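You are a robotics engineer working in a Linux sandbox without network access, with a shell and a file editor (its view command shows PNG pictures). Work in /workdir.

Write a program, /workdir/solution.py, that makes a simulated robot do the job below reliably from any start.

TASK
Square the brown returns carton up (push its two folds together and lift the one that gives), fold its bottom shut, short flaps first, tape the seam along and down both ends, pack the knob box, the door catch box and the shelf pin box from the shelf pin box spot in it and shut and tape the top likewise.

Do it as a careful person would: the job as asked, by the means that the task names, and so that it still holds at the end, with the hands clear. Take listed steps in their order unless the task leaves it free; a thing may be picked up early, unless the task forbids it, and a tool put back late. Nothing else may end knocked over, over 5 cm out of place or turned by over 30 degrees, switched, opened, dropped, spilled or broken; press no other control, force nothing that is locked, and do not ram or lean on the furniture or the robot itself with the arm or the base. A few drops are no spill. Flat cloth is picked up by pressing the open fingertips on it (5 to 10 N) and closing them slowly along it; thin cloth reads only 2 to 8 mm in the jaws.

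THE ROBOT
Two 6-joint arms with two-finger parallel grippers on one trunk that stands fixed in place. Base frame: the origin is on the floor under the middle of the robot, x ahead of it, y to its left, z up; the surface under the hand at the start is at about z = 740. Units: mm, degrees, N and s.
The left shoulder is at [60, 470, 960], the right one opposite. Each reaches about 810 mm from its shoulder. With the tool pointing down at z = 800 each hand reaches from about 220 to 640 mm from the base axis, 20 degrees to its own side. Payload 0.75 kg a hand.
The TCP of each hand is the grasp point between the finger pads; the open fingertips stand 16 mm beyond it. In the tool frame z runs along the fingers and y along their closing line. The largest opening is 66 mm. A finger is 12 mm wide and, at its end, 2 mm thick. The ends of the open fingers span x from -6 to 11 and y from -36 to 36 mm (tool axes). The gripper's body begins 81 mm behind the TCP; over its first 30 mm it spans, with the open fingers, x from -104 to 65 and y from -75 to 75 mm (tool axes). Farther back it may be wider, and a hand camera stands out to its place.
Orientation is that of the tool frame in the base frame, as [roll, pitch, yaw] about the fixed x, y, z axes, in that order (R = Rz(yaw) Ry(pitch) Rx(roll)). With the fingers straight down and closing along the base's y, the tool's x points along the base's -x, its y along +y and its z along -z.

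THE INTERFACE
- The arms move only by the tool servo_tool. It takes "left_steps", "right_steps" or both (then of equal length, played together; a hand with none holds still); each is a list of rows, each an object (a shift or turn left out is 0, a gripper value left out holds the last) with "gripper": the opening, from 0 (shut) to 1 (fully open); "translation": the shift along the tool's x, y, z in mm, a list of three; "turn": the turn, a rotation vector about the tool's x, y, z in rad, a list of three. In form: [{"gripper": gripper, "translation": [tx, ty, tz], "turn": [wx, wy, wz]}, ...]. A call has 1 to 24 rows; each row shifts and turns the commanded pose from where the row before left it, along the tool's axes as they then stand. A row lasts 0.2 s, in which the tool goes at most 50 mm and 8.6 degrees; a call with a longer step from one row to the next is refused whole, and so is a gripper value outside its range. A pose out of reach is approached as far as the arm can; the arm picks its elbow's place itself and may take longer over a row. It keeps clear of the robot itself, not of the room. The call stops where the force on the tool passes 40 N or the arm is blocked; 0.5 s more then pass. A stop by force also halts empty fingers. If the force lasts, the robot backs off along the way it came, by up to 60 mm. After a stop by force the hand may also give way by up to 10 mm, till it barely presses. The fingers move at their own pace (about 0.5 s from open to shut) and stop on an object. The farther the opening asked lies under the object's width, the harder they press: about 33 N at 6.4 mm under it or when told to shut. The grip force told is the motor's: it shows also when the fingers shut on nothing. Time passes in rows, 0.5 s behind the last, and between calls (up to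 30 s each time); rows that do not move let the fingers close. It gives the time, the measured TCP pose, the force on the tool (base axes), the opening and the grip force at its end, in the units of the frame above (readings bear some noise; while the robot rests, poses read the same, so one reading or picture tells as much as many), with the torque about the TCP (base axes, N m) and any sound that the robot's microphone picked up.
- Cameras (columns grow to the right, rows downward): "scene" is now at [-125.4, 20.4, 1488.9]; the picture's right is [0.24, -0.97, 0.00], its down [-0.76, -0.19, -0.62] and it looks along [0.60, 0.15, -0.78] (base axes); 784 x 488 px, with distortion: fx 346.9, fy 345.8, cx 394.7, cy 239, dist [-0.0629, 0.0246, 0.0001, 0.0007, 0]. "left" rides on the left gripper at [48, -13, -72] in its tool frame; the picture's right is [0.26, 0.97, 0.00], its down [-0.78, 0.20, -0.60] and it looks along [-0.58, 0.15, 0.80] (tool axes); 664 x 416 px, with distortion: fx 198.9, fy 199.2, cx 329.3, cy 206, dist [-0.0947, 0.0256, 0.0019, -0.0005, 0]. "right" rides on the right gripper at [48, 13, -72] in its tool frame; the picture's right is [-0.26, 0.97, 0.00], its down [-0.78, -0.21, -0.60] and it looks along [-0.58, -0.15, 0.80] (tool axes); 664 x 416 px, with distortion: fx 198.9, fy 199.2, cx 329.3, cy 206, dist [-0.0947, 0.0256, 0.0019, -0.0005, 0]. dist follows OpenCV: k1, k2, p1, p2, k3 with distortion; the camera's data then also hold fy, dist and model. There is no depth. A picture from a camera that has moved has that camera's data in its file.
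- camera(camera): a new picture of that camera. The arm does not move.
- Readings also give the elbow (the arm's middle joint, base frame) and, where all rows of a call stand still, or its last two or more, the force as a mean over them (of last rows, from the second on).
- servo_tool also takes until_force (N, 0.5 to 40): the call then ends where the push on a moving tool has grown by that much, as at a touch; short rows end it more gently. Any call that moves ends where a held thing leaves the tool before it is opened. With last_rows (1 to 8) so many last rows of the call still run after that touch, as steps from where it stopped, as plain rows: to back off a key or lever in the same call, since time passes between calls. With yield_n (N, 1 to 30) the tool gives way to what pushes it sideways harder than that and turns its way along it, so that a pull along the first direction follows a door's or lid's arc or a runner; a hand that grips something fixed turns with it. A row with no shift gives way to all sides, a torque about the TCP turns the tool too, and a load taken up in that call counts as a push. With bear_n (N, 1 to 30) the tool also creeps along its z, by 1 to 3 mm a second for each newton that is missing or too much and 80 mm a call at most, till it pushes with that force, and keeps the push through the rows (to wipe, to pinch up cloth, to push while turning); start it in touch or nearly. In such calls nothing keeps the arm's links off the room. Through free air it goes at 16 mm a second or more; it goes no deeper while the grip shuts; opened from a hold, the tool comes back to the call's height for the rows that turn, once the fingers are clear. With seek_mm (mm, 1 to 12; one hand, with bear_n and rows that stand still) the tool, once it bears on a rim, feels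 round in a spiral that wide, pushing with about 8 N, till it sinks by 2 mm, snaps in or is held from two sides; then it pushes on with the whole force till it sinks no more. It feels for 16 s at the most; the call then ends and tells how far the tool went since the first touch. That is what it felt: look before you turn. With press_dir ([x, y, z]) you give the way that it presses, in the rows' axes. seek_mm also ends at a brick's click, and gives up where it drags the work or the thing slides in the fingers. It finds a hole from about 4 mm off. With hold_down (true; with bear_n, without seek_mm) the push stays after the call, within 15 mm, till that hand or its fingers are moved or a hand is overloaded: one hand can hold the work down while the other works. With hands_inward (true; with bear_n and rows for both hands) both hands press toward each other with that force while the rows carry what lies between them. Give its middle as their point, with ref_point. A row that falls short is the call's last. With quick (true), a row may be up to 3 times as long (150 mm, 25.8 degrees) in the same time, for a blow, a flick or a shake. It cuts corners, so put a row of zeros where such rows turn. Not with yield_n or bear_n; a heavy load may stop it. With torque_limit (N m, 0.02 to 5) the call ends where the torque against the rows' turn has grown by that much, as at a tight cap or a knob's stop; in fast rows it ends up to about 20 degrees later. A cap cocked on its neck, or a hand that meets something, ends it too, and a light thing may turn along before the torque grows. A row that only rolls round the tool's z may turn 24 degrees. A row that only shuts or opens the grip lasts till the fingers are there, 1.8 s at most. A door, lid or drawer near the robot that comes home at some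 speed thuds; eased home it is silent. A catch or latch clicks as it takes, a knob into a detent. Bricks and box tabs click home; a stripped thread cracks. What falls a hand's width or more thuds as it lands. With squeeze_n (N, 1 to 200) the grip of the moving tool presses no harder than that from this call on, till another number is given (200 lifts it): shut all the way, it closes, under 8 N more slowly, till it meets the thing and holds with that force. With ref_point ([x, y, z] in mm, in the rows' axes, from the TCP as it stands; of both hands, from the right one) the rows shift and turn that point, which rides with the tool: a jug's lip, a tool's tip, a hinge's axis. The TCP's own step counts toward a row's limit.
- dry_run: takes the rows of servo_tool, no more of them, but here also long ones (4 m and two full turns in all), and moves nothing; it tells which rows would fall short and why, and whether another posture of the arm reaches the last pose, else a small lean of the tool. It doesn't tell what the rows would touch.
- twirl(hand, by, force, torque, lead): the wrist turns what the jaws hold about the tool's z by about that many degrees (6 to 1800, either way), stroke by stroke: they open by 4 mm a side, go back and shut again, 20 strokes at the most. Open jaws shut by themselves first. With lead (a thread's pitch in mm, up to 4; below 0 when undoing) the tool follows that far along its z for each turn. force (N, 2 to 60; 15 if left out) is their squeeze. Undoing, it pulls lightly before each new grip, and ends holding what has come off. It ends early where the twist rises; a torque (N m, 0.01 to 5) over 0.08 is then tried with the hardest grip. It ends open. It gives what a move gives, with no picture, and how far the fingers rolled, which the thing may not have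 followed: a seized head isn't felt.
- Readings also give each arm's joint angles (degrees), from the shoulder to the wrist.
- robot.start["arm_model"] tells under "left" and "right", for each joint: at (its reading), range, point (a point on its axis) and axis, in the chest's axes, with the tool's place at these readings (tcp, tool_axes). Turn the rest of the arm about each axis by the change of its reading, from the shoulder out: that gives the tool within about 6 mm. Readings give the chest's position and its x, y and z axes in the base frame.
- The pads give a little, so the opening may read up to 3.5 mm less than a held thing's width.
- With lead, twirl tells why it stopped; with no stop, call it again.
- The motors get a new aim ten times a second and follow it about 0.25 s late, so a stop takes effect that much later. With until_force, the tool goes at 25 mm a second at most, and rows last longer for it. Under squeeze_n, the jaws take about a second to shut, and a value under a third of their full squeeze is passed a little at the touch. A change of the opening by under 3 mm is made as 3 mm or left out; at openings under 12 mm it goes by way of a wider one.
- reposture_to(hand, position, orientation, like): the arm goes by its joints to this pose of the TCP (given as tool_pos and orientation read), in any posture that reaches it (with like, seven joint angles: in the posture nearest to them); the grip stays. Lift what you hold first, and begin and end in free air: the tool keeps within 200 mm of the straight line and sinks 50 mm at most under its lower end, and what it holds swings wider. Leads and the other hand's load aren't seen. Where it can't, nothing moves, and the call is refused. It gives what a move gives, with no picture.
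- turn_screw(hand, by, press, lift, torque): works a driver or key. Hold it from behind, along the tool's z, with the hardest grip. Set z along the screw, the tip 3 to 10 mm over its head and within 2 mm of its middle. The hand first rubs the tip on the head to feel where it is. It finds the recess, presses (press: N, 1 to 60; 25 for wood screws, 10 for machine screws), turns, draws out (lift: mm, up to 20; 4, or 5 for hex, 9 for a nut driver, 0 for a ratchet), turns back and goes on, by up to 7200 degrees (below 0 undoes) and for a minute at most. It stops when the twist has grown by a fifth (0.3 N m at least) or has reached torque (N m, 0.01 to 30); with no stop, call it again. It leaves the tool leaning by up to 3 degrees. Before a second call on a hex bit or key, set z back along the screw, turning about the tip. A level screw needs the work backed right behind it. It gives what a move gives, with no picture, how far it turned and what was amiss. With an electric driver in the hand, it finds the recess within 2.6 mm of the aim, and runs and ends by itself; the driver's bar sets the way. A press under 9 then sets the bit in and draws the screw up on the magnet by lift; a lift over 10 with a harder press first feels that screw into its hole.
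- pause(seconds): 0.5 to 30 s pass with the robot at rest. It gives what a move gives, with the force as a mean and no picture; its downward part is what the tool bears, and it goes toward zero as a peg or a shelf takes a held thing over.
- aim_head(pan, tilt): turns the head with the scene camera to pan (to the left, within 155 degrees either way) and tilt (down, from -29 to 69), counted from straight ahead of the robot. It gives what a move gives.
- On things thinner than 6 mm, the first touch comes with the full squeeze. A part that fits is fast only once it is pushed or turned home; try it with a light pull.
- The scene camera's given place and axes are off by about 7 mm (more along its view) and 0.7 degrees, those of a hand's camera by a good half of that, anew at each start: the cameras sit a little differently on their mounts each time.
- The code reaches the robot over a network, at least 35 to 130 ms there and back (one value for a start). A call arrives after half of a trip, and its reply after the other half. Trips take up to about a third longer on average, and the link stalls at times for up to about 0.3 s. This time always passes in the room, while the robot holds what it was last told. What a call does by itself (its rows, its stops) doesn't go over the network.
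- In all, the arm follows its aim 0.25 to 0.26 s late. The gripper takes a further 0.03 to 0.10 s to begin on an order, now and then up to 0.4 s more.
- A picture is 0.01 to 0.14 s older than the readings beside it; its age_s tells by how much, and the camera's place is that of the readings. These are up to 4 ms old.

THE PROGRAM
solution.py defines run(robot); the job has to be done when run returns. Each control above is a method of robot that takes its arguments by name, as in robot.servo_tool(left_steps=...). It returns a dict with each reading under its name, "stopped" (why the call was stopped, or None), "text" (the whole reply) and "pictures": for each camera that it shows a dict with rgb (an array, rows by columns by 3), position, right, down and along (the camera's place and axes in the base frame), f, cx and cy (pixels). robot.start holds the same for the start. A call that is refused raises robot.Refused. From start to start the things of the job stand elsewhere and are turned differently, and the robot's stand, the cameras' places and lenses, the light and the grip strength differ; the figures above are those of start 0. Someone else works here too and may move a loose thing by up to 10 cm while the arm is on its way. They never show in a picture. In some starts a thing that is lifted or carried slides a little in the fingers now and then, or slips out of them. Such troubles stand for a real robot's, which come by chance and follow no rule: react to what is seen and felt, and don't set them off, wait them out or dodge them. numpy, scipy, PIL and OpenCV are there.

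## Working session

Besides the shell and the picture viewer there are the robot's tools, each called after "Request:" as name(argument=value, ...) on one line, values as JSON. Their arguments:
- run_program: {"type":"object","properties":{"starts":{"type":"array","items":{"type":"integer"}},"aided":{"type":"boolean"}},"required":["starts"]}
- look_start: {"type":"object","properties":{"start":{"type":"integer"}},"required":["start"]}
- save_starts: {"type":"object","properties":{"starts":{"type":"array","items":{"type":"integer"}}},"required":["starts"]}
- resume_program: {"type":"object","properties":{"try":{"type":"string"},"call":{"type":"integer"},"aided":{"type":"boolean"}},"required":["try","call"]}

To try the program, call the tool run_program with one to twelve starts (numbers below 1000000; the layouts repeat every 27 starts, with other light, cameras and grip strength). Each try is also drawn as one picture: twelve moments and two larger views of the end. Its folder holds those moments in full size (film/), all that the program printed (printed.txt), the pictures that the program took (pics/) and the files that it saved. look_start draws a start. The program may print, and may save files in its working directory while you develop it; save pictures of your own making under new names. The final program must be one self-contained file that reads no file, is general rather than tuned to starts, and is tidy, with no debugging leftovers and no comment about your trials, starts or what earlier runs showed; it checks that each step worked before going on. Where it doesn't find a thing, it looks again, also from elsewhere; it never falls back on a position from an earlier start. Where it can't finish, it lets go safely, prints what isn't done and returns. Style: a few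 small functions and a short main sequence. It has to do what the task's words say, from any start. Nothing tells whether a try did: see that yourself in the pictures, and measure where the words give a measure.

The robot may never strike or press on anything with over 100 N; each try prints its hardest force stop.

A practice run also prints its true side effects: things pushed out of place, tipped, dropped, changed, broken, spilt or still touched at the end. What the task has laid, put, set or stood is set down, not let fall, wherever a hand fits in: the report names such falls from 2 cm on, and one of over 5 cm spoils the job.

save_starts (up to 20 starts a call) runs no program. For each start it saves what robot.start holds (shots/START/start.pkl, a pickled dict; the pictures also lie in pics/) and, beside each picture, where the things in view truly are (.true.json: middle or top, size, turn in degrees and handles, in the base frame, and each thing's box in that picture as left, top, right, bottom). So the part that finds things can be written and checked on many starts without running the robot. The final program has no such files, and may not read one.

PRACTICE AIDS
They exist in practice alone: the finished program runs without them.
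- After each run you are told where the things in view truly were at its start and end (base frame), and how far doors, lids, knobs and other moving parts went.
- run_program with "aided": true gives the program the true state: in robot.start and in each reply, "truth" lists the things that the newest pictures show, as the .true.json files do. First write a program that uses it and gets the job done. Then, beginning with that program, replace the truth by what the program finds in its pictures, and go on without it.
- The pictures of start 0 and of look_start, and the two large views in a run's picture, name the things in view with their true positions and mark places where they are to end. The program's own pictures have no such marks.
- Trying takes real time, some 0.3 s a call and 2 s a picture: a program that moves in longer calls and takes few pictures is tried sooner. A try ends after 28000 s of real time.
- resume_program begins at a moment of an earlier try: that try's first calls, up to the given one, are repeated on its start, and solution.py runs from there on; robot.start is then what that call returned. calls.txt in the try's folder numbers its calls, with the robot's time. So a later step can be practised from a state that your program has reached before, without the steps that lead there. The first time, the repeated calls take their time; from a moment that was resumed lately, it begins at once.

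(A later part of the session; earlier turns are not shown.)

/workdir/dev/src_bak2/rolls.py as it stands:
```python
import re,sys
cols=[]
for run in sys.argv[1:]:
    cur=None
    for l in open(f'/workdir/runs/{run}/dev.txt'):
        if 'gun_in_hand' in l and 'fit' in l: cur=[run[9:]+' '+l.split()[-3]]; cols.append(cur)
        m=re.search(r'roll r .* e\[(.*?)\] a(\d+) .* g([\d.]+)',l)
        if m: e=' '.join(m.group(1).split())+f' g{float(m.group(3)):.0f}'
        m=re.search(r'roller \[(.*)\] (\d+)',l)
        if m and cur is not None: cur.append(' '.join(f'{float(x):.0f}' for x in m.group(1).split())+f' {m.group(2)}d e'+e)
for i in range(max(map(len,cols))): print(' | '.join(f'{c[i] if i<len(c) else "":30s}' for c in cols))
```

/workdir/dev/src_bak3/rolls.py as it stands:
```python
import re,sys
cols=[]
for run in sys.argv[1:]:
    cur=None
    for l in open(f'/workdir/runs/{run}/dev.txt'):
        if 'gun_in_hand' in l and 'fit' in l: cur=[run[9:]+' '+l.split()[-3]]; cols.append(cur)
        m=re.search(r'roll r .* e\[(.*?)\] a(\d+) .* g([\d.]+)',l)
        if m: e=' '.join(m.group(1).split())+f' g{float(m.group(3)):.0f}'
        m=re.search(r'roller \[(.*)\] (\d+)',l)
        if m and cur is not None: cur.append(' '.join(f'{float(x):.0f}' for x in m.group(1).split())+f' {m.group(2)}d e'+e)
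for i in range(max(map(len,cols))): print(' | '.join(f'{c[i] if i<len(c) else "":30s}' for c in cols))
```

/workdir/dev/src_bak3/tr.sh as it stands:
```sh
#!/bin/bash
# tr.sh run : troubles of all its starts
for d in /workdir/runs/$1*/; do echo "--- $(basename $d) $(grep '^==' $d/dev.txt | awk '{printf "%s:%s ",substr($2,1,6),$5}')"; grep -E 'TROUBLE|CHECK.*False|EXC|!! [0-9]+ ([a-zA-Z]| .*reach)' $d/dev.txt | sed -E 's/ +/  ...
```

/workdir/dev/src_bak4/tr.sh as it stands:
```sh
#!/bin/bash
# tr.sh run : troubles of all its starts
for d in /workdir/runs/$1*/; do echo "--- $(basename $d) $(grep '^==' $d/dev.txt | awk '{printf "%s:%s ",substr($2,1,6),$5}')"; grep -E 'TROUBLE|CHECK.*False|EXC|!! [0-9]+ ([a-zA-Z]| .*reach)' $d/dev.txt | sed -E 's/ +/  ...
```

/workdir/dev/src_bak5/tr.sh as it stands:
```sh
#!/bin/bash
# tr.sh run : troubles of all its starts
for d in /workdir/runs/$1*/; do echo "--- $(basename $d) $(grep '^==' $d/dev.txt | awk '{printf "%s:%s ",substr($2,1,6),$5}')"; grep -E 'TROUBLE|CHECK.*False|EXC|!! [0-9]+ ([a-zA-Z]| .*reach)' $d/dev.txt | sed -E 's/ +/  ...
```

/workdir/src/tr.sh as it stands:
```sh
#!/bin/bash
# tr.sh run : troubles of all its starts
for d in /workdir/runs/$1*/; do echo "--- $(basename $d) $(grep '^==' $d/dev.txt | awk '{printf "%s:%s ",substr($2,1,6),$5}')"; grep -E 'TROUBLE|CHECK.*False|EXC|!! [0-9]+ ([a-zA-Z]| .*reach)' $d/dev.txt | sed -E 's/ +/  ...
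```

Request:
run_program(starts=[28,29,30,34,35,36,37,51], aided=true)

```text
start 28: the program ran to its end; ended at 1219 s after 485 calls; force stops 0; side effects: none; picture: runs/063_start28/film.png
truly, at the start (base frame, mm): knob box middle [323.0, 171.0, 759.0], turned -83.0 degrees; brown returns carton inside top [434.0, -126.0, 828.0], turned -110.0 degrees; door catch box middle [410.0, 150.0, 755.0], turned -95.0 degrees; shelf pin box middle [520.0, 120.0, 757.0], turned -81.0 degrees; brown returns carton back wall middle [419.0, -301.0, 752.0], turned to 178.0 degrees (shut 90.0, open 0.0); brown returns carton back bottom flap middle [330.0, -269.0, 752.0], turned to 0.0 degrees (shut 90.0, open 0.0); brown returns carton right bottom flap middle [322.0, -304.0, 745.0], turned to -0.0 degrees (shut 90.0, open 0.0); brown returns carton front bottom flap middle [388.0, -110.0, 742.0], turned to 0.0 degrees (shut 90.0, open 0.0); brown returns carton back top flap middle [507.0, -333.0, 752.0], turned to 0.0 degrees (shut 90.0, open 0.0); brown returns carton left wall middle [488.0, -108.0, 749.0], turned to 2.0 degrees (shut 90.0, open 0.0); brown returns carton left bottom flap middle [403.0, -78.0, 749.0], turned to 0.0 degrees (shut 90.0, open 0.0); brown returns carton front top flap middle [564.0, -173.0, 742.0], turned to 0.0 degrees (shut 90.0, open 0.0); brown returns carton left top flap middle [572.0, -138.0, 749.0], turned to 0.0 degrees (shut 90.0, open 0.0); red tape gun middle [420.0, -550.0, 769.0], turned 10.0 degrees; carton leaflet middle [780.0, -190.0, 873.0], turned -90.0 degrees
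truly, at the end (base frame, mm): brown returns carton middle [469.0, -21.0, 792.0], turned -50.0 degrees; knob box middle [434.0, -53.0, 766.0], turned -49.0 degrees; brown returns carton inside top [403.0, -77.0, 748.0], turned -50.0 degrees; door catch box middle [376.0, -101.0, 762.0], turned -51.0 degrees; shelf pin box middle [422.0, -65.0, 802.0], turned 39.0 degrees; red tape gun middle [424.0, -546.0, 769.0], turned 12.0 degrees
truly, parts that move: brown returns carton back wall turns from 90 (shut) to 0 (open) degrees: 178 at the start, 45 to 178 on the way, 91.6 at the end; brown returns carton back bottom flap turns from 90 (shut) to 0 (open) degrees: 0 at the start, 0 to 90.4 on the way, 90 at the end; brown returns carton right bottom flap turns from 90 (shut) to 0 (open) degrees: -0 at the start, -0 to 150 on the way, 89.7 at the end; brown returns carton front bottom flap turns from 90 (shut) to 0 (open) degrees: 0 at the start, -0.5 to 90.3 on the way, 90 at the end; brown returns carton back top flap turns from 90 (shut) to 0 (open) degrees: 0 at the start, -63.5 to 90.3 on the way, 90.3 at the end; brown returns carton left wall turns from 90 (shut) to 0 (open) degrees: 2 at the start, 2 to 135 on the way, 88.4 at the end; brown returns carton left bottom flap turns from 90 (shut) to 0 (open) degrees: 0 at the start, 0 to 149.9 on the way, 89.7 at the end; brown returns carton front top flap turns from 90 (shut) to 0 (open) degrees: 0 at the start, -56.9 to 90.4 on the way, 90.3 at the end

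start 29: the program ran to its end; ended at 1259 s after 511 calls; force stops 0; side effects: none; picture: runs/063_start29/film.png
truly, at the start (base frame, mm): knob box middle [330.0, 104.0, 759.0], turned -105.0 degrees; brown returns carton inside top [446.0, -164.0, 828.0], turned -116.0 degrees; door catch box middle [437.0, 172.0, 755.0], turned -91.0 degrees; shelf pin box middle [538.0, 114.0, 757.0], turned -101.0 degrees; brown returns carton back wall middle [411.0, -336.0, 752.0], turned to 178.0 degrees (shut 90.0, open 0.0); brown returns carton back bottom flap middle [327.0, -294.0, 752.0], turned to 0.0 degrees (shut 90.0, open 0.0); brown returns carton back top flap middle [495.0, -377.0, 752.0], turned to 0.0 degrees (shut 90.0, open 0.0); brown returns carton right bottom flap middle [314.0, -327.0, 745.0], turned to -0.0 degrees (shut 90.0, open 0.0); brown returns carton front bottom flap middle [402.0, -142.0, 742.0], turned to 0.0 degrees (shut 90.0, open 0.0); brown returns carton left wall middle [502.0, -152.0, 749.0], turned to 2.0 degrees (shut 90.0, open 0.0); brown returns carton left bottom flap middle [421.0, -112.0, 749.0], turned to 0.0 degrees (shut 90.0, open 0.0); brown returns carton front top flap middle [570.0, -225.0, 742.0], turned to 0.0 degrees (shut 90.0, open 0.0); brown returns carton left top flap middle [582.0, -192.0, 749.0], turned to 0.0 degrees (shut 90.0, open 0.0); red tape gun middle [448.0, -566.0, 769.0], turned -3.0 degrees; carton leaflet middle [770.0, -222.0, 873.0], turned -96.0 degrees
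truly, at the end (base frame, mm): brown returns carton middle [471.0, -10.0, 792.0], turned -50.0 degrees; knob box middle [436.0, -50.0, 765.0], turned -48.0 degrees; brown returns carton inside top [405.0, -66.0, 748.0], turned -50.0 degrees; door catch box middle [381.0, -92.0, 762.0], turned -50.0 degrees; shelf pin box middle [426.0, -51.0, 800.0], turned 40.0 degrees; red tape gun middle [450.0, -565.0, 769.0], turned -1.0 degrees
truly, parts that move: brown returns carton back wall turns from 90 (shut) to 0 (open) degrees: 178 at the start, 45 to 178 on the way, 91.5 at the end; brown returns carton back bottom flap turns from 90 (shut) to 0 (open) degrees: 0 at the start, 0 to 90.3 on the way, 90 at the end; brown returns carton back top flap turns from 90 (shut) to 0 (open) degrees: 0 at the start, -59.4 to 90.3 on the way, 90.3 at the end; brown returns carton right bottom flap turns from 90 (shut) to 0 (open) degrees: -0 at the start, -0 to 149.1 on the way, 89.7 at the end; brown returns carton front bottom flap turns from 90 (shut) to 0 (open) degrees: 0 at the start, 0 to 90.4 on the way, 90 at the end; brown returns carton left wall turns from 90 (shut) to 0 (open) degrees: 2 at the start, 2 to 135 on the way, 88.5 at the end; brown returns carton left bottom flap turns from 90 (shut) to 0 (open) degrees: 0 at the start, 0 to 149.9 on the way, 89.7 at the end; brown returns carton front top flap turns from 90 (shut) to 0 (open) degrees: 0 at the start, -55.7 to 90.4 on the way, 90.3 at the end

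start 30: the program ran to its end; ended at 1268 s after 497 calls; force stops 0; side effects: none; picture: runs/063_start30/film.png
truly, at the start (base frame, mm): knob box middle [317.0, 114.0, 759.0], turned 155.0 degrees; brown returns carton inside top [372.0, -111.0, 828.0], turned -108.0 degrees; door catch box middle [428.0, 171.0, 755.0], turned 90.0 degrees; shelf pin box middle [537.0, 96.0, 757.0], turned -47.0 degrees; brown returns carton back wall middle [361.0, -286.0, 752.0], turned to 178.0 degrees (shut 90.0, open 0.0); brown returns carton back bottom flap middle [271.0, -257.0, 752.0], turned to 0.0 degrees (shut 90.0, open 0.0); brown returns carton front bottom flap middle [325.0, -96.0, 742.0], turned to 0.0 degrees (shut 90.0, open 0.0); brown returns carton left wall middle [425.0, -92.0, 749.0], turned to 2.0 degrees (shut 90.0, open 0.0); brown returns carton back top flap middle [450.0, -316.0, 752.0], turned to 0.0 degrees (shut 90.0, open 0.0); brown returns carton left bottom flap middle [340.0, -64.0, 749.0], turned to 0.0 degrees (shut 90.0, open 0.0); brown returns carton front top flap middle [503.0, -155.0, 742.0], turned to 0.0 degrees (shut 90.0, open 0.0); brown returns carton left top flap middle [510.0, -120.0, 749.0], turned to 0.0 degrees (shut 90.0, open 0.0); red tape gun middle [455.0, -532.0, 769.0], turned -7.0 degrees
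truly, at the end (base frame, mm): brown returns carton middle [477.0, -26.0, 792.0], turned -51.0 degrees; knob box middle [442.0, -60.0, 766.0], turned 128.0 degrees; brown returns carton inside top [410.0, -81.0, 748.0], turned -51.0 degrees; door catch box middle [383.0, -107.0, 762.0], turned 129.0 degrees; shelf pin box middle [431.0, -69.0, 802.0], turned 38.0 degrees; red tape gun middle [469.0, -526.0, 769.0], turned 0.0 degrees
truly, parts that move: brown returns carton back wall turns from 90 (shut) to 0 (open) degrees: 178 at the start, 45 to 178 on the way, 91.3 at the end; brown returns carton back bottom flap turns from 90 (shut) to 0 (open) degrees: 0 at the start, 0 to 90.3 on the way, 90 at the end; brown returns carton front bottom flap turns from 90 (shut) to 0 (open) degrees: 0 at the start, -0.6 to 90.3 on the way, 90 at the end; brown returns carton left wall turns from 90 (shut) to 0 (open) degrees: 2 at the start, 2 to 135 on the way, 88.7 at the end; brown returns carton back top flap turns from 90 (shut) to 0 (open) degrees: 0 at the start, -60.8 to 90.3 on the way, 90.3 at the end; brown returns carton left bottom flap turns from 90 (shut) to 0 (open) degrees: 0 at the start, 0 to 149.7 on the way, 89.7 at the end; brown returns carton front top flap turns from 90 (shut) to 0 (open) degrees: 0 at the start, -54.8 to 90.4 on the way, 90.3 at the end; brown returns carton left top flap turns from 90 (shut) to 0 (open) degrees: 0 at the start, 0 to 150.2 on the way, 91.5 at the end

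start 34: the program ran to its end; ended at 1230 s after 474 calls; force stops 0; side effects: none; picture: runs/063_start34/film.png
truly, at the start (base frame, mm): brown returns carton middle [460.0, -55.0, 742.0], turned -90.0 degrees; knob box middle [343.0, 205.0, 759.0], turned -12.0 degrees; brown returns carton inside top [415.0, -55.0, 828.0], turned -90.0 degrees; door catch box middle [470.0, 241.0, 755.0], turned 53.0 degrees; shelf pin box middle [570.0, 170.0, 757.0], turned -81.0 degrees; brown returns carton front bottom flap middle [366.0, -55.0, 742.0], turned to 0.0 degrees (shut 90.0, open 0.0); brown returns carton left bottom flap middle [370.0, -20.0, 749.0], turned to 0.0 degrees (shut 90.0, open 0.0); brown returns carton back bottom flap middle [366.0, -225.0, 752.0], turned to 0.0 degrees (shut 90.0, open 0.0); brown returns carton left wall middle [460.0, -20.0, 749.0], turned to 2.0 degrees (shut 90.0, open 0.0); brown returns carton left top flap middle [550.0, -20.0, 749.0], turned to 0.0 degrees (shut 90.0, open 0.0); brown returns carton back wall middle [460.0, -225.0, 752.0], turned to 178.0 degrees (shut 90.0, open 0.0); brown returns carton front top flap middle [554.0, -55.0, 742.0], turned to 0.0 degrees (shut 90.0, open 0.0); brown returns carton back top flap middle [554.0, -225.0, 752.0], turned to 0.0 degrees (shut 90.0, open 0.0)
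truly, at the end (base frame, mm): brown returns carton middle [469.0, -19.0, 792.0], turned -50.0 degrees; knob box middle [432.0, -52.0, 766.0], turned -51.0 degrees; brown returns carton inside top [402.0, -75.0, 748.0], turned -50.0 degrees; door catch box middle [376.0, -99.0, 762.0], turned -49.0 degrees; shelf pin box middle [419.0, -62.0, 802.0], turned 39.0 degrees; red tape gun middle [470.0, -496.0, 769.0], turned 13.0 degrees
truly, parts that move: brown returns carton front bottom flap turns from 90 (shut) to 0 (open) degrees: 0 at the start, 0 to 90.3 on the way, 90 at the end; brown returns carton left bottom flap turns from 90 (shut) to 0 (open) degrees: 0 at the start, 0 to 149.7 on the way, 89.7 at the end; brown returns carton back bottom flap turns from 90 (shut) to 0 (open) degrees: 0 at the start, 0 to 90.4 on the way, 90 at the end; brown returns carton left wall turns from 90 (shut) to 0 (open) degrees: 2 at the start, 2 to 135 on the way, 88.5 at the end; brown returns carton left top flap turns from 90 (shut) to 0 (open) degrees: 0 at the start, 0 to 149.4 on the way, 90.9 at the end; brown returns carton back wall turns from 90 (shut) to 0 (open) degrees: 178 at the start, 45 to 178 on the way, 91.5 at the end; brown returns carton front top flap turns from 90 (shut) to 0 (open) degrees: 0 at the start, -55.4 to 90.3 on the way, 90.3 at the end; brown returns carton back top flap turns from 90 (shut) to 0 (open) degrees: 0 at the start, -62.6 to 90.3 on the way, 90.3 at the end

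start 35: the program ran to its end; ended at 2268 s after 1061 calls; force stops 0; side effects: none; picture: runs/063_start35/film.png
truly, at the start (base frame, mm): brown returns carton middle [407.0, -124.0, 742.0], turned -73.0 degrees; knob box middle [339.0, 85.0, 759.0], turned -170.0 degrees; brown returns carton inside top [365.0, -137.0, 828.0], turned -73.0 degrees; door catch box middle [431.0, 99.0, 755.0], turned 89.0 degrees; shelf pin box middle [534.0, 163.0, 757.0], turned -83.0 degrees; brown returns carton left bottom flap middle [311.0, -117.0, 749.0], turned to 0.0 degrees (shut 90.0, open 0.0); brown returns carton front bottom flap middle [318.0, -152.0, 742.0], turned to 0.0 degrees (shut 90.0, open 0.0); brown returns carton left wall middle [397.0, -90.0, 749.0], turned to 2.0 degrees (shut 90.0, open 0.0); brown returns carton left top flap middle [482.0, -64.0, 749.0], turned to 0.0 degrees (shut 90.0, open 0.0); brown returns carton back bottom flap middle [368.0, -314.0, 752.0], turned to 0.0 degrees (shut 90.0, open 0.0); brown returns carton front top flap middle [497.0, -96.0, 742.0], turned to 0.0 degrees (shut 90.0, open 0.0); brown returns carton back wall middle [458.0, -286.0, 752.0], turned to 178.0 degrees (shut 90.0, open 0.0); brown returns carton back top flap middle [547.0, -258.0, 752.0], turned to 0.0 degrees (shut 90.0, open 0.0)
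truly, at the end (base frame, mm): brown returns carton middle [453.0, -6.0, 792.0], turned -47.0 degrees; knob box middle [417.0, -43.0, 766.0], turned 131.0 degrees; brown returns carton inside top [389.0, -65.0, 748.0], turned -47.0 degrees; door catch box middle [364.0, -95.0, 762.0], turned 132.0 degrees; shelf pin box middle [404.0, -56.0, 802.0], turned 42.0 degrees; red tape gun middle [548.0, -457.0, 769.0], turned 18.0 degrees
truly, parts that move: brown returns carton left bottom flap turns from 90 (shut) to 0 (open) degrees: 0 at the start, 0 to 149.3 on the way, 89.7 at the end; brown returns carton front bottom flap turns from 90 (shut) to 0 (open) degrees: 0 at the start, -1 to 90.3 on the way, 90 at the end; brown returns carton left wall turns from 90 (shut) to 0 (open) degrees: 2 at the start, 2 to 135 on the way, 88.2 at the end; brown returns carton left top flap turns from 90 (shut) to 0 (open) degrees: 0 at the start, 0 to 149.1 on the way, 91.6 at the end; brown returns carton back bottom flap turns from 90 (shut) to 0 (open) degrees: 0 at the start, 0 to 90.4 on the way, 90 at the end; brown returns carton front top flap turns from 90 (shut) to 0 (open) degrees: 0 at the start, -56.1 to 90.4 on the way, 90.3 at the end; brown returns carton back wall turns from 90 (shut) to 0 (open) degrees: 178 at the start, 45 to 178 on the way, 91.8 at the end; brown returns carton back top flap turns from 90 (shut) to 0 (open) degrees: 0 at the start, -61.6 to 90.3 on the way, 90.2 at the end

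start 36: the program ran to its end; ended at 1398 s after 565 calls; force stops 0; side effects: none; picture: runs/063_start36/film.png
truly, at the start (base frame, mm): brown returns carton middle [460.0, -105.0, 742.0], turned -90.0 degrees; knob box middle [350.0, 120.0, 759.0], turned -84.0 degrees; brown returns carton inside top [415.0, -105.0, 828.0], turned -90.0 degrees; door catch box middle [450.0, 185.0, 755.0], turned -39.0 degrees; shelf pin box middle [570.0, 120.0, 757.0], turned -81.0 degrees; brown returns carton left bottom flap middle [370.0, -70.0, 749.0], turned to 0.0 degrees (shut 90.0, open 0.0); brown returns carton front bottom flap middle [366.0, -105.0, 742.0], turned to 0.0 degrees (shut 90.0, open 0.0); brown returns carton left wall middle [460.0, -70.0, 749.0], turned to 2.0 degrees (shut 90.0, open 0.0); brown returns carton back bottom flap middle [366.0, -275.0, 752.0], turned to 0.0 degrees (shut 90.0, open 0.0); brown returns carton back wall middle [460.0, -275.0, 752.0], turned to 178.0 degrees (shut 90.0, open 0.0); brown returns carton left top flap middle [550.0, -70.0, 749.0], turned to 0.0 degrees (shut 90.0, open 0.0); brown returns carton front top flap middle [554.0, -105.0, 742.0], turned to 0.0 degrees (shut 90.0, open 0.0); brown returns carton back top flap middle [554.0, -275.0, 752.0], turned to 0.0 degrees (shut 90.0, open 0.0)
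truly, at the end (base frame, mm): brown returns carton middle [469.0, -21.0, 792.0], turned -49.0 degrees; knob box middle [431.0, -55.0, 766.0], turned -49.0 degrees; brown returns carton inside top [404.0, -77.0, 748.0], turned -49.0 degrees; door catch box middle [376.0, -104.0, 762.0], turned -50.0 degrees; shelf pin box middle [423.0, -68.0, 802.0], turned 41.0 degrees; red tape gun middle [469.0, -545.0, 769.0], turned 14.0 degrees
truly, parts that move: brown returns carton left bottom flap turns from 90 (shut) to 0 (open) degrees: 0 at the start, 0 to 149.9 on the way, 89.7 at the end; brown returns carton front bottom flap turns from 90 (shut) to 0 (open) degrees: 0 at the start, 0 to 90.3 on the way, 90 at the end; brown returns carton left wall turns from 90 (shut) to 0 (open) degrees: 2 at the start, 2 to 135 on the way, 88.3 at the end; brown returns carton back bottom flap turns from 90 (shut) to 0 (open) degrees: 0 at the start, 0 to 90.4 on the way, 90 at the end; brown returns carton back wall turns from 90 (shut) to 0 (open) degrees: 178 at the start, 45 to 178 on the way, 91.7 at the end; brown returns carton left top flap turns from 90 (shut) to 0 (open) degrees: 0 at the start, 0 to 149.4 on the way, 91.2 at the end; brown returns carton front top flap turns from 90 (shut) to 0 (open) degrees: 0 at the start, -57 to 90.3 on the way, 90.3 at the end; brown returns carton back top flap turns from 90 (shut) to 0 (open) degrees: 0 at the start, -60.5 to 90.3 on the way, 90.3 at the end

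start 37: the program ran to its end; ended at 1344 s after 531 calls; force stops 0; side effects: none; picture: runs/063_start37/film.png
truly, at the start (base frame, mm): knob box middle [312.0, 173.0, 759.0], turned -85.0 degrees; brown returns carton inside top [369.0, -115.0, 828.0], turned -89.0 degrees; door catch box middle [429.0, 119.0, 755.0], turned -105.0 degrees; shelf pin box middle [548.0, 80.0, 757.0], turned -56.0 degrees; brown returns carton back bottom flap middle [322.0, -285.0, 752.0], turned to 0.0 degrees (shut 90.0, open 0.0); brown returns carton back wall middle [416.0, -284.0, 752.0], turned to 178.0 degrees (shut 90.0, open 0.0); brown returns carton front bottom flap middle [320.0, -116.0, 742.0], turned to 0.0 degrees (shut 90.0, open 0.0); brown returns carton left bottom flap middle [324.0, -80.0, 749.0], turned to 0.0 degrees (shut 90.0, open 0.0); brown returns carton left wall middle [414.0, -79.0, 749.0], turned to 2.0 degrees (shut 90.0, open 0.0); brown returns carton back top flap middle [510.0, -283.0, 752.0], turned to 0.0 degrees (shut 90.0, open 0.0); brown returns carton front top flap middle [508.0, -113.0, 742.0], turned to 0.0 degrees (shut 90.0, open 0.0); brown returns carton left top flap middle [504.0, -78.0, 749.0], turned to 0.0 degrees (shut 90.0, open 0.0); red tape gun middle [424.0, -500.0, 769.0], turned 14.0 degrees; carton leaflet middle [781.0, -203.0, 873.0], turned -97.0 degrees
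truly, at the end (base frame, mm): brown returns carton middle [475.0, -20.0, 792.0], turned -49.0 degrees; knob box middle [435.0, -54.0, 766.0], turned -49.0 degrees; brown returns carton inside top [409.0, -76.0, 748.0], turned -49.0 degrees; door catch box middle [382.0, -104.0, 762.0], turned -49.0 degrees; shelf pin box middle [425.0, -65.0, 802.0], turned 41.0 degrees; red tape gun middle [429.0, -499.0, 769.0], turned 16.0 degrees
truly, parts that move: brown returns carton back bottom flap turns from 90 (shut) to 0 (open) degrees: 0 at the start, 0 to 90.4 on the way, 90 at the end; brown returns carton back wall turns from 90 (shut) to 0 (open) degrees: 178 at the start, 45 to 178 on the way, 91.5 at the end; brown returns carton front bottom flap turns from 90 (shut) to 0 (open) degrees: 0 at the start, 0 to 90.3 on the way, 90 at the end; brown returns carton left bottom flap turns from 90 (shut) to 0 (open) degrees: 0 at the start, 0 to 150.2 on the way, 89.7 at the end; brown returns carton left wall turns from 90 (shut) to 0 (open) degrees: 2 at the start, 2 to 135 on the way, 88.5 at the end; brown returns carton back top flap turns from 90 (shut) to 0 (open) degrees: 0 at the start, -62.6 to 90.3 on the way, 90.3 at the end; brown returns carton front top flap turns from 90 (shut) to 0 (open) degrees: 0 at the start, -57 to 90.4 on the way, 90.3 at the end; brown returns carton left top flap turns from 90 (shut) to 0 (open) degrees: 0 at the start, 0 to 150.1 on the way, 91.5 at the end

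start 51: the program ran to its end; ended at 1439 s after 566 calls; force stops 0; side effects: none; picture: runs/063_start51/film.png
truly, at the start (base frame, mm): brown returns carton middle [410.0, -105.0, 742.0], turned -90.0 degrees; knob box middle [299.0, 161.0, 759.0], turned -102.0 degrees; brown returns carton inside top [365.0, -105.0, 828.0], turned -90.0 degrees; door catch box middle [424.0, 167.0, 755.0], turned 71.0 degrees; shelf pin box middle [520.0, 120.0, 757.0], turned -81.0 degrees; brown returns carton left bottom flap middle [320.0, -70.0, 749.0], turned to 0.0 degrees (shut 90.0, open 0.0); brown returns carton front bottom flap middle [316.0, -105.0, 742.0], turned to 0.0 degrees (shut 90.0, open 0.0); brown returns carton left wall middle [410.0, -70.0, 749.0], turned to 2.0 degrees (shut 90.0, open 0.0); brown returns carton back bottom flap middle [316.0, -275.0, 752.0], turned to 0.0 degrees (shut 90.0, open 0.0); brown returns carton left top flap middle [500.0, -70.0, 749.0], turned to 0.0 degrees (shut 90.0, open 0.0); brown returns carton back wall middle [410.0, -275.0, 752.0], turned to 178.0 degrees (shut 90.0, open 0.0); brown returns carton front top flap middle [504.0, -105.0, 742.0], turned to 0.0 degrees (shut 90.0, open 0.0); brown returns carton back top flap middle [504.0, -275.0, 752.0], turned to 0.0 degrees (shut 90.0, open 0.0)
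truly, at the end (base frame, mm): brown returns carton middle [473.0, -27.0, 792.0], turned -51.0 degrees; knob box middle [429.0, -52.0, 765.0], turned -44.0 degrees; brown returns carton inside top [406.0, -82.0, 748.0], turned -51.0 degrees; door catch box middle [381.0, -107.0, 762.0], turned 128.0 degrees; shelf pin box middle [425.0, -70.0, 800.0], turned 39.0 degrees; red tape gun middle [418.0, -548.0, 769.0], turned 12.0 degrees
truly, parts that move: brown returns carton left bottom flap turns from 90 (shut) to 0 (open) degrees: 0 at the start, 0 to 150.3 on the way, 89.7 at the end; brown returns carton front bottom flap turns from 90 (shut) to 0 (open) degrees: 0 at the start, -0.2 to 90.3 on the way, 90 at the end; brown returns carton left wall turns from 90 (shut) to 0 (open) degrees: 2 at the start, 2 to 135 on the way, 88.3 at the end; brown returns carton back bottom flap turns from 90 (shut) to 0 (open) degrees: 0 at the start, 0 to 90.3 on the way, 90 at the end; brown returns carton left top flap turns from 90 (shut) to 0 (open) degrees: 0 at the start, 0 to 150.3 on the way, 91.7 at the end; brown returns carton back wall turns from 90 (shut) to 0 (open) degrees: 178 at the start, 45 to 178 on the way, 91.7 at the end; brown returns carton front top flap turns from 90 (shut) to 0 (open) degrees: 0 at the start, -58.1 to 90.4 on the way, 90.3 at the end; brown returns carton back top flap turns from 90 (shut) to 0 (open) degrees: 0 at the start, -62 to 90.3 on the way, 90.2 at the end
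```

```bash
cd /workdir/src; ./tr.sh 063 | cut -c1-220
```

```text
--- 063_start28 survey:0 clear:31 square:92 stand:134 short1:146 long1:157 tape1:178 flip:265 splay:287 pack1:297 pack2:316 pack3:335 short2:354 long2:375 tape2:397 tidy:484 finish: 
tints |38 99 |61 106 
--- 063_start29 survey:0 clear:31 square:110 stand:168 short1:180 long1:191 tape1:212 flip:300 splay:322 pack1:332 pack2:351 pack3:370 short2:389 long2:400 tape2:422 tidy:510 finish: 
TROUBLE 37 the knob box has been moved ['clear_table', 'pick_box', 'confirm_box', 'confirm']
CHECK clear False
tints |36 97 |61 107 
--- 063_start30 survey:0 clear:31 square:92 stand:136 short1:148 long1:159 tape1:180 flip:268 splay:298 pack1:308 pack2:327 pack3:346 short2:365 long2:386 tape2:408 tidy:496 finish: 
tints |55 104 |76 96 
--- 063_start34 survey:0 clear:31 square:93 stand:133 short1:145 long1:156 tape1:177 flip:264 splay:286 pack1:296 pack2:315 pack3:334 short2:353 long2:364 tape2:386 tidy:473 finish: 
tints |41 103 |57 107 
--- 063_start35 survey:0 clear:31 square:92 stand:132 short1:144 long1:155 tape1:176 flip:518 splay:540 pack1:550 pack2:569 pack3:588 short2:607 long2:618 tape2:640 
CHECK tape1 False
CHECK tape1 False
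CHECK tape1 False
CHECK tape2 False
CHECK tape2 False
CHECK tape2 False
CHECK tape2 False
CHECK tape2 False
EXC Abort('tape the top') [('run', 1404), ('DO', 1423)]
tints |0 |-1 |-1 |36 105 |-17 |-17 |-1 |-2 |-2 
--- 063_start36 survey:0 clear:31 square:92 stand:132 short1:144 long1:155 tape1:176 flip:263 splay:293 pack1:303 pack2:322 pack3:341 short2:360 long2:371 tape2:393 tidy:564 finish: 
CHECK tape2 False
tints |43 105 |-5 |61 111 
--- 063_start37 survey:0 clear:31 square:132 stand:172 short1:184 long1:195 tape1:216 flip:303 splay:333 pack1:343 pack2:362 pack3:381 short2:400 long2:421 tape2:443 tidy:530 finish: 
TROUBLE 52 the door catch box has been moved ['clear_table', 'pick_box', 'confirm_box', 'confirm']
CHECK clear False
TROUBLE 72 the door catch box has been moved ['clear_table', 'pick_box', 'confirm_box', 'confirm']
CHECK clear False
tints |44 106 |46 113 
--- 063_start51 survey:0 clear:31 square:92 stand:132 short1:144 long1:155 tape1:176 flip:263 splay:285 pack1:295 pack2:333 pack3:384 short2:425 long2:456 tape2:478 tidy:565 finish: 
TROUBLE 300 the knob box has been moved ['pack', 'pick_box', 'confirm_box', 'confirm']
CHECK pack1 False
TROUBLE 341 stopped in row 4 (left hand): the held thing left the tool; the commanded pose is now the measured one ['pack', 'pick_box', 'nudge', 'go',
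CHECK pack2 False
TROUBLE 392 stopped in row 4 (left hand): the held thing left the tool; the commanded pose is now the measured one ['pack', 'pick_box', 'nudge', 'go',
CHECK pack3 False
tints |39 100 |58 106 
```

```bash
cd /workdir/src; grep -nE "tint|== tape|CHECK tape|roller" ../runs/063_start35/dev.txt | cut -c1-160 | head -70; cat rolls.py | head -30
```

```text
268:== tape1 at call 176 cpu 161
305:      roller [-166.9    4.8   13. ] 51
308:      roller [-157.7    4.8  -48.1] 31
312:      roller [-139.    12.9  -75.9] 37
315:      roller [-139.4   12.7  -44.8] 34
318:      roller [-166.5   14.7  -40.9] 37
321:      roller [-169.8    7.7    7.3] 62
328:      roller [-117.6   -4.    20. ] 101
332:      roller [-117.5   -3.2   11.9] 101
335:      roller [-114.5   -3.3   17.2] 101
338:      roller [-104.1   -3.4   14.3] 100
341:      roller [-104.4   -3.8   12.1] 101
345:      roller [-94.7  -2.2  11.8] 105
353:      roller [57.3 -5.8 11.6] 117
358:      roller [74.3 -4.8 12.5] 119
361:      roller [121.2  -0.4  12.3] 119
364:      roller [132.6  -0.3   2.1] 141
371:      roller [138.    1.3  -9.1] 165
375:      roller [133.8  -2.5 -52.4] 153
378:      roller [132.2  -1.1 -90.2] 144
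381:      roller [172.3  -0.7 -84.5] 128
385:      roller [262.4   2.9 -64.6] 108
388:      roller [235.    1.1  38.7] 113
403:   tint [30 38 47 53 62 66 73 74 79 81  0  0 58 67 67]
404:CHECK tape1 False
441:      roller [-168.6   -3.8   20.4] 50
444:      roller [-165.4   -4.4  -44.9] 31
448:      roller [-138.2   -2.2  -47.6] 29
452:      roller [-139.1   -3.1  -18.8] 27
455:      roller [-167.1   -2.1  -18.7] 31
458:      roller [-168.6   -5.2   19.7] 61
465:      roller [-115.3  -22.2   17.2] 101
468:      roller [-113.9  -22.8   12.2] 101
471:      roller [-113.5  -19.2   14.2] 101
474:      roller [-102.5  -19.3   14.4] 100
477:      roller [-103.3  -18.7   12.4] 100
480:      roller [-101.1  -19.3   12.5] 107
488:      roller [ 51.9 -13.9  12.7] 120
493:      roller [ 69.6 -11.8  12.9] 122
496:      roller [120.1  -1.5  12.5] 119
499:      roller [135.5  -2.9   3. ] 141
506:      roller [142.4  -1.4 -12.9] 163
510:      roller [131.5  -8.5 -47. ] 154
513:      roller [132.2  -7.4 -87.2] 144
516:      roller [171.3  -7.5 -81.2] 129
520:      roller [262.   -6.7 -61.6] 108
523:      roller [232.8  -5.7  40.7] 113
538:   tint [32 41 47 52 61 65 71 74 79 82  0 -1 60 72 69]
539:CHECK tape1 False
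576:      roller [-170.5   -4.9   19.4] 50
579:      roller [-163.8   -0.2  -44.3] 31
583:      roller [-139.    -1.6  -49.3] 30
587:      roller [-139.5   -3.2  -22.9] 28
590:      roller [-167.    -3.   -19.4] 32
593:      roller [-173.9   -2.9   15.1] 62
600:      roller [-116.8  -22.4   15.1] 101
603:      roller [-119.5  -21.8   12.8] 102
606:      roller [-114.8  -21.5   13.1] 101
609:      roller [-105.7  -20.9   12.2] 101
612:      roller [-106.5  -20.5   12.9] 101
615:      roller [-103.7  -19.5   12.5] 108
623:      roller [ 42.5 -17.3  12.2] 122
627:      roller [ 62.2 -16.5  12. ] 124
630:      roller [114.7 -14.1  12.7] 120
633:      roller [133.3 -13.6  -1.2] 141
640:      roller [141.7   0.6  -8. ] 165
644:      roller [133.8  -2.6 -45.9] 155
647:      roller [132.7   0.5 -83.1] 145
650:      roller [169.7   0.9 -80.3] 130
654:      roller [258.2   2.2 -60.6] 110
import re,sys,glob
for run in sorted(sum((glob.glob(f'/workdir/runs/{a}' if '_' in a else f'/workdir/runs/{a}*') for a in sys.argv[1:]),[])):
    for txt in open(run+'/dev.txt').read().split('take_gun.hover')[1:]:
        r=[[round(float(x)) for x in m.split()] for m in re.findall(r'roller \[(.*)\]',txt)]
        if len(r)>17: print(run[14:],'far',r[2:4],'dabs',r[7],r[10],'end',r[12:14],'near',r[15:18])
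```

```bash
cd /workdir/src; grep -E "tint" ../runs/063_start35/dev.txt ../runs/063_start36/dev.txt| cut -c1-160; python3 rolls.py 063 | cut -c1-250
```

```text
../runs/063_start35/dev.txt:   tint [30 38 47 53 62 66 73 74 79 81  0  0 58 67 67]
../runs/063_start35/dev.txt:   tint [32 41 47 52 61 65 71 74 79 82  0 -1 60 72 69]
../runs/063_start35/dev.txt:   tint [33 41 49 54 62 66 73 75 79 81  0 -1 62 72 67]
../runs/063_start35/dev.txt:   tint [36 44 50 56 61 69 70 75 78 82 83 85 70 73 65]
../runs/063_start35/dev.txt:   tint [105 107 107]
../runs/063_start35/dev.txt:   tint [ -3  -4  -4  -4  -7 -12 -11 -17 -10  -5  -5  -1  78  76  81]
../runs/063_start35/dev.txt:   tint [ -2  -3  -2  -4  -6 -14 -11 -17  -7  -6  -5   3  71  77  76]
../runs/063_start35/dev.txt:   tint [61 69 73 77 77 77 82 84 87 87  3 -1 46 74 76]
../runs/063_start35/dev.txt:   tint [65 71 75 75 80 80 81 83 86 87  0 -2 64 77 78]
../runs/063_start35/dev.txt:   tint [65 72 73 74 78 82 83 83 85 87  2 -2 54 78 79]
../runs/063_start36/dev.txt:   tint [43 46 55 61 64 71 73 76 80 81 83 81 67 62 57]
../runs/063_start36/dev.txt:   tint [105 106 106]
../runs/063_start36/dev.txt:   tint [60 67 72 73 75 75 78 78 80 82 86  2 -4 -5 12]
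../runs/063_start36/dev.txt:   tint [62 65 69 74 76 78 78 81 82 81 84 84 70 62 61]
../runs/063_start36/dev.txt:   tint [112 112 111]
```

```bash
cd /workdir/src; sed -n 268,403p ../runs/063_start35/dev.txt | cut -c1-170; sed -i "s/take_gun.hover/grip_gun.hover/" rolls.py
```

```text
== tape1 at call 176 cpu 161
   fit find_carton.fit_carton [407 -79 740] 130.4 [ 2 48 95 56 98] d49/20 s905 q1.58
   fit fetch_gun.find_gun [ 441 -506  769] -2.0 [] d86/12 s348 q1.71
   fit fetch_gun.find_gun [ 441 -500  769] 14.2 [] d87/4 s81 q0.75
   fit fetch_gun.find_gun [ 468 -535  769] 62.2 [] d54/38 s158 q1.06
   fit fetch_gun.find_gun [ 446 -520  769] 45.0 [] d55/55 s41 q0.65
   fit fetch_gun.find_gun [ 510 -516  769] 139.1 [] d52/51 s167 q1.20
   fit fetch_gun.find_gun [ 508 -520  769] 157.1 [] d49/33 s90 q0.84
   fit fetch_gun.find_gun [ 480 -462  769] -105.5 [] d94/25 s142 q1.01
   fit fetch_gun.find_gun [ 483 -462  769] -86.0 [] d92/6 s69 q0.73
   fit fetch_gun.find_gun [ 441 -506  769] -1.9 [] d0/0 s345 q1.70
#179 t467 come_down.hover l p[379 -46 1047] e[3 -3 -1] a0 F[-6 12 -4] g65.9 q[61 28 60 -8 58 11] L9.2
   T 180 th88 bb=53 fb=53 lb=90 rb=91 bt=-0 ft=2 lt=0
   fit confirm_carton.confirm [408 -79 740] 130.4 [ 2 48 95 56 98] d0/0 s769 q1.43
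   fit confirm_carton.confirm [408 -79 740] 130.4 [ 2 48 95 56 98] d0/0 s769 q1.42
#181 t472 tape_seam.come_down l p[378 -45 1007] e[2 -2 -2] a0 F[2 -3 4] g65.9 q[61 28 68 -9 51 12] L9.1
#182 t474 st.tape_seam l p[379 -47 958] e[2 -4 10] a2 F[1 -2 11] g65.4 q[61 29 75 -11 40 14] L9.2
#183 t476 tape_seam.stay l p[378 -46 945] e[2 -3 -4] a1 F[2 -4 17] g65.1 q[61 30 76 -11 40 14] L9.2
#184 t481 grip_gun.hover r p[395 -521 868] e[2 1 -2] a0 F[1 0 4] g65.8 q[-7 8 119 -4 53 168] L5.6
   fit confirm_gun.confirm [ 440 -506  769] -1.1 [] d1/1 s1223 q1.87
   fit confirm_gun.confirm [ 440 -506  769] -1.1 [] d1/1 s1222 q1.87
#186 t484 take_gun.grip_gun r p[393 -521 775] e[0 1 -3] a0 F[2 0 4] g65.8 q[-7 21 123 -4 36 168] L6.1
#187 t486 grip_gun.stay r p[393 -522 775] e[0 1 -3] a0 F[3 0 7] g22.6 q[-7 21 123 -4 36 168] L6.1
#189 t493 tape_seam.take_gun r p[503 -533 801] e[-2 3 -6] a1 F[10 -1 -8] g21.8 q[-6 24 116 -4 18 86] L7.1
#190 t494 take_gun.anchor r p[472 -532 820] e[-2 0 -5] a1 F[8 0 -11] g21.8 q[-7 18 138 -6 -23 88] L5.9
#191 t496 tape_seam.take_gun r p[456 -529 827] e[0 1 -2] a1 F[3 0 2] g21.8 q[-7 21 146 -6 -47 87] L5.6
#192 t497 tape_seam.take_gun r p[458 -529 899] e[2 0 0] a1 F[0 0 -14] g21.8 q[-7 4 146 -6 -30 88] L4.9
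   T 193 car[336,-133,876]-50/90 red[460,-485,879]82/59 bb=90 fb=90 bt=0 ft=1
   fit confirm_carton.confirm [409 -80 740] 129.6 [ 0 90 90 90 90] d2/1 s394 q1.11
   fit confirm_carton.confirm [409 -80 740] 129.6 [ 0 90 90 90 90] d2/1 s394 q1.11
#194 t505 st.tape_seam r p[596 -321 1103] e[0 0 -1] a1 F[-10 -1 -4] g21.8 q[5 12 106 -62 -44 80] L7.3
   fit tape_seam.gun_in_hand [ 593 -313 1054] 115.7 [] d8/8 s1021 q1.85
   fit tape_seam.gun_in_hand [ 593 -313 1054] 115.7 [] d0/0 s1033 q1.86
   fit tape_seam.gun_in_hand [ 593 -313 1054] 116.9 [] d0/1 s1058 q1.90
   fit tape_seam.gun_in_hand [ 593 -312 1053] 119.5 [] d1/2 s1049 q1.88
#196 t507 tape_seam.roll r p[607 -317 1072] e[2 -2 1] a1 F[-11 1 -4] g21.9 q[4 16 103 -70 -46 90] L7.7
   T 197 red[595,-301,1019]136/87
      roller [-166.9    4.8   13. ] 51
#198 t510 tape_seam.roll r p[623 -336 952] e[2 -2 -1] a1 F[-9 1 0] g21.8 q[1 33 103 -61 -58 92] L8.5
   T 199 red[601,-308,910]134/88
      roller [-157.7    4.8  -48.1] 31
#200 t511 tape_seam.roll r p[608 -313 943] e[-3 9 -10] a2 F[15 -5 -11] g23.7 q[4 33 106 -59 -58 91] L8.3
    !! 200  {'heard': 'rip'}
   T 201 car[336,-132,876]-50/90 red[586,-290,898]139/87
      roller [-139.    12.9  -75.9] 37
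#202 t513 tape_seam.roll r p[613 -315 965] e[-3 13 -9] a2 F[2 -3 -12] g24.6 q[3 31 104 -62 -58 102] L8.3
   T 203 red[589,-291,921]139/87
      roller [-139.4   12.7  -44.8] 34
#204 t514 tape_seam.roll r p[623 -335 980] e[2 0 -8] a1 F[0 0 -10] g24.8 q[1 30 102 -64 -56 102] L8.4
   T 205 red[602,-312,934]138/87
      roller [-166.5   14.7  -40.9] 37
#206 t518 tape_seam.roll r p[591 -295 1094] e[2 0 -7] a1 F[1 -1 -10] g23.5 q[8 12 104 -71 -41 88] L7.3
   T 207 red[585,-288,1038]139/86
      roller [-169.8    7.7    7.3] 62
   fit tape_seam.gun_in_hand [ 575 -292 1038] 141.3 [] d16/1 s623 q1.37
   fit tape_seam.gun_in_hand [ 582 -292 1039] 133.9 [] d7/4 s766 q1.52
   fit tape_seam.gun_in_hand [ 585 -293 1038] 136.3 [] d3/2 s826 q1.56
   fit tape_seam.gun_in_hand [ 585 -293 1036] 137.6 [] d2/1 s1046 q1.96
#209 t524 tape_seam.roll r p[476 -161 1149] e[1 1 -7] a1 F[8 4 -7] g21.8 q[37 -4 114 -17 -19 -1] L6.0
   T 210 red[496,-180,1097]-51/90
      roller [-117.6   -4.    20. ] 101
#211 t525 tape_seam.roll r p[476 -160 1140] e[0 1 3] a2 F[2 0 15] g21.8 q[37 -3 116 -14 -24 -4] L6.0
    !! 211  {'heard': 'snap, rip'}
   T 212 red[495,-180,1089]-49/90 lb=91
      roller [-117.5   -3.2   11.9] 101
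#213 t526 tape_seam.roll r p[476 -158 1145] e[0 4 -6] a1 F[2 1 -11] g21.8 q[37 -3 115 -17 -20 -1] L6.0
   T 214 red[495,-178,1094]-56/89
      roller [-114.5   -3.3   17.2] 101
#215 t528 tape_seam.roll r p[469 -151 1142] e[0 2 -6] a1 F[7 3 -2] g21.8 q[39 -3 116 -11 -21 -7] L6.0
   T 216 red[488,-171,1091]-54/89
      roller [-104.1   -3.4   14.3] 100
#217 t528 tape_seam.roll r p[467 -152 1140] e[-1 1 3] a2 F[0 0 15] g21.8 q[39 -3 117 -10 -24 -8] L6.0
   T 218 red[487,-171,1089]-50/90 bt=1
      roller [-104.4   -3.8   12.1] 101
#219 t530 tape_seam.roll r p[452 -133 1138] e[-1 1 1] a2 F[-1 -2 13] g22.2 q[43 -3 117 2 -24 -20] L6.0
    !! 219  {'heard': 'rip'}
   T 220 red[473,-155,1090]-51/90
      roller [-94.7  -2.2  11.8] 105
#221 t532 tape_seam.nudge l p[361 -25 996] e[0 -2 -2] a0 F[7 -11 1] g21.1 q[61 23 77 -10 46 14] L8.6
#222 t536 st.tape_seam l p[450 -10 983] e[1 -1 1] a0 F[-14 11 -3] g0.3 q[39 49 37 40 82 -80] L10.4
#223 t537 st.tape_seam l p[452 -12 948] e[2 -3 1] a1 F[-15 12 -2] g0.3 q[39 53 37 40 82 -82] L10.5
#224 t538 tape_seam.stay l p[453 -11 944] e[3 -2 -3] a1 F[11 -7 21] g0.3 q[39 53 38 40 81 -83] L10.5
#225 t544 tape_seam.roll r p[332 16 1130] e[1 3 -7] a3 F[0 -8 6] g24.6 q[74 8 104 56 -38 -71] L7.2
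    !! 225  {'heard': 'rip, rip, rip, rip'}
   T 226 car[335,-131,876]-50/90 red[357,-13,1089]-50/90 bt=0
      roller [57.3 -5.8 11.6] 117
#227 t545 tape_seam.stay l p[452 -11 945] e[3 -2 -2] a1 F[2 -2 18] g0.3 q[39 53 38 41 81 -83] L10.5
#228 t546 tape_seam.roll r p[315 34 1127] e[-2 3 -8] a1 F[-1 -10 1] g24.6 q[77 11 102 60 -40 -77] L7.4
    !! 228  {'heard': 'rip'}
   T 229 red[341,4,1089]-51/90
      roller [74.3 -4.8 12.5] 119
#230 t548 tape_seam.roll r p[285 70 1130] e[-1 2 -8] a0 F[-1 -11 -6] g21.8 q[82 16 93 68 -45 -95] L8.0
   T 231 red[311,38,1089]-51/89
      roller [121.2  -0.4  12.3] 119
#232 t551 tape_seam.roll r p[235 129 1082] e[1 -1 -11] a0 F[1 -12 -4] g21.8 q[90 29 82 70 -52 -117] L9.1
   T 233 car[334,-131,876]-50/90 red[268,88,1059]-51/90
      roller [132.6  -0.3   2.1] 141
   fit tape_seam.gun_in_hand [ 273   90 1062] -48.9 [] d9/3 s1407 q2.31
   fit tape_seam.gun_in_hand [ 273   90 1061] -50.8 [] d1/1 s1526 q2.45
   fit tape_seam.gun_in_hand [ 274   89 1061] -52.1 [] d1/1 s1515 q2.41
   fit tape_seam.gun_in_hand [ 273   90 1061] -50.4 [] d1/1 s1538 q2.47
#235 t555 tape_seam.roll r p[197 171 1005] e[1 -1 -11] a1 F[2 -15 -2] g21.8 q[94 43 73 69 -58 -137] L10.1
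   T 236 red[233,125,1005]-51/90
      roller [138.    1.3  -9.1] 165
#237 t556 tape_seam.roll r p[221 158 996] e[18 -5 -23] a3 F[-4 17 -9] g25.3 q[92 43 76 68 -58 -136] L9.9
    !! 237  {'heard': 'snap, rip'}
   T 238 car[335,-132,876]-50/90 red[256,111,985]-53/90 rb=92
      roller [133.8  -2.5 -52.4] 153
#239 t558 tape_seam.roll r p[235 142 982] e[21 -7 -29] a4 F[-3 17 -9] g25.3 q[90 41 81 66 -58 -123] L9.7
   T 240 red[269,96,962]-54/89
      roller [132.2  -1.1 -90.2] 144
#241 t559 tape_seam.roll r p[231 134 1021] e[4 0 -22] a2 F[0 14 -9] g25.3 q[90 35 84 66 -55 -110] L9.4
   T 242 red[262,95,986]-52/89
      roller [172.3  -0.7 -84.5] 128
#243 t561 tape_seam.roll r p[214 150 1064] e[-1 2 -20] a2 F[0 1 -11] g25.3 q[92 34 77 72 -54 -100] L9.5
    !! 243  {'heard': 'snap'}
   T 244 red[235,122,1014]-53/89
      roller [262.4   2.9 -64.6] 108
#245 t563 tape_seam.roll r p[222 142 1163] e[-2 5 -19] a1 F[-1 1 -10] g25.3 q[91 27 69 84 -51 -123] L9.2
   T 246 red[246,112,1117]-52/89
      roller [235.    1.1  38.7] 113
#247 t564 tape_seam.nudge l p[451 -11 994] e[2 -2 -3] a0 F[-2 1 -5] g0.3 q[39 48 37 40 81 -79] L10.3
#248 t567 tape_seam.nudge l p[450 291 1056] e[2 -1 -1] a0 F[11 -2 2] g0.3 q[7 17 79 41 96 -110] L7.2
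#249 t571 tape_seam.rest l p[370 469 1076] e[-1 -1 3] a1 F[7 0 4] g0.3 q[1 -23 112 -1 70 -2] L3.2
#251 t580 tape_seam.put_gun r p[462 -534 904] e[6 -5 5] a2 F[9 0 -12] g21.8 q[-8 3 145 -6 -29 86] L4.9
#252 t582 tape_seam.put_gun r p[460 -535 839] e[3 -6 5] a2 F[-5 1 2] g21.8 q[-8 19 146 -6 -45 86] L5.5
#253 t583 tape_seam.put_gun r p[478 -539 830] e[4 -8 5] a2 F[-2 0 -11] g21.8 q[-8 17 138 -5 -23 86] L5.9
#254 t585 put_gun.anchor r p[506 -538 809] e[2 -2 2] a1 F[-8 0 4] g21.8 q[-7 23 116 -4 17 88] L7.1
#255 t587 tape_seam.put_gun r p[525 -540 777] e[0 -1 -1] a0 F[-11 -1 0] g21.9 q[-7 38 89 -4 52 87] L8.6
#256 t592 put_gun.slide_gun_home r p[393 -523 776] e[0 -1 -2] a0 F[9 -1 -5] g21.8 q[-7 21 123 -5 36 168] L6.1
#257 t593 slide_gun_home.stay r p[393 -524 776] e[0 -2 -2] a0 F[8 0 -6] g65.9 q[-7 21 123 -5 36 168] L6.1
#258 t599 slide_gun_home.rest r p[347 -599 1069] e[5 2 -4] a7 F[2 2 -5] g65.9 q[-22 -21 112 -5 69 6] L3.4
#259 t600 slide_gun_home.rest r p[342 -603 1078] e[0 -1 5] a1 F[4 0 -5] g65.9 q[-23 -22 111 -5 70 -3] L3.3
   T 260 car[335,-131,876]-50/90 red[452,-505,769]2/0
   fit find_carton.fit_carton [408 -77 740] 130.8 [ 2 90 90 90 90] d47/21 s653 q1.48
   tint [30 38 47 53 62 66 73 74 79 81  0  0 58 67 67]
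```

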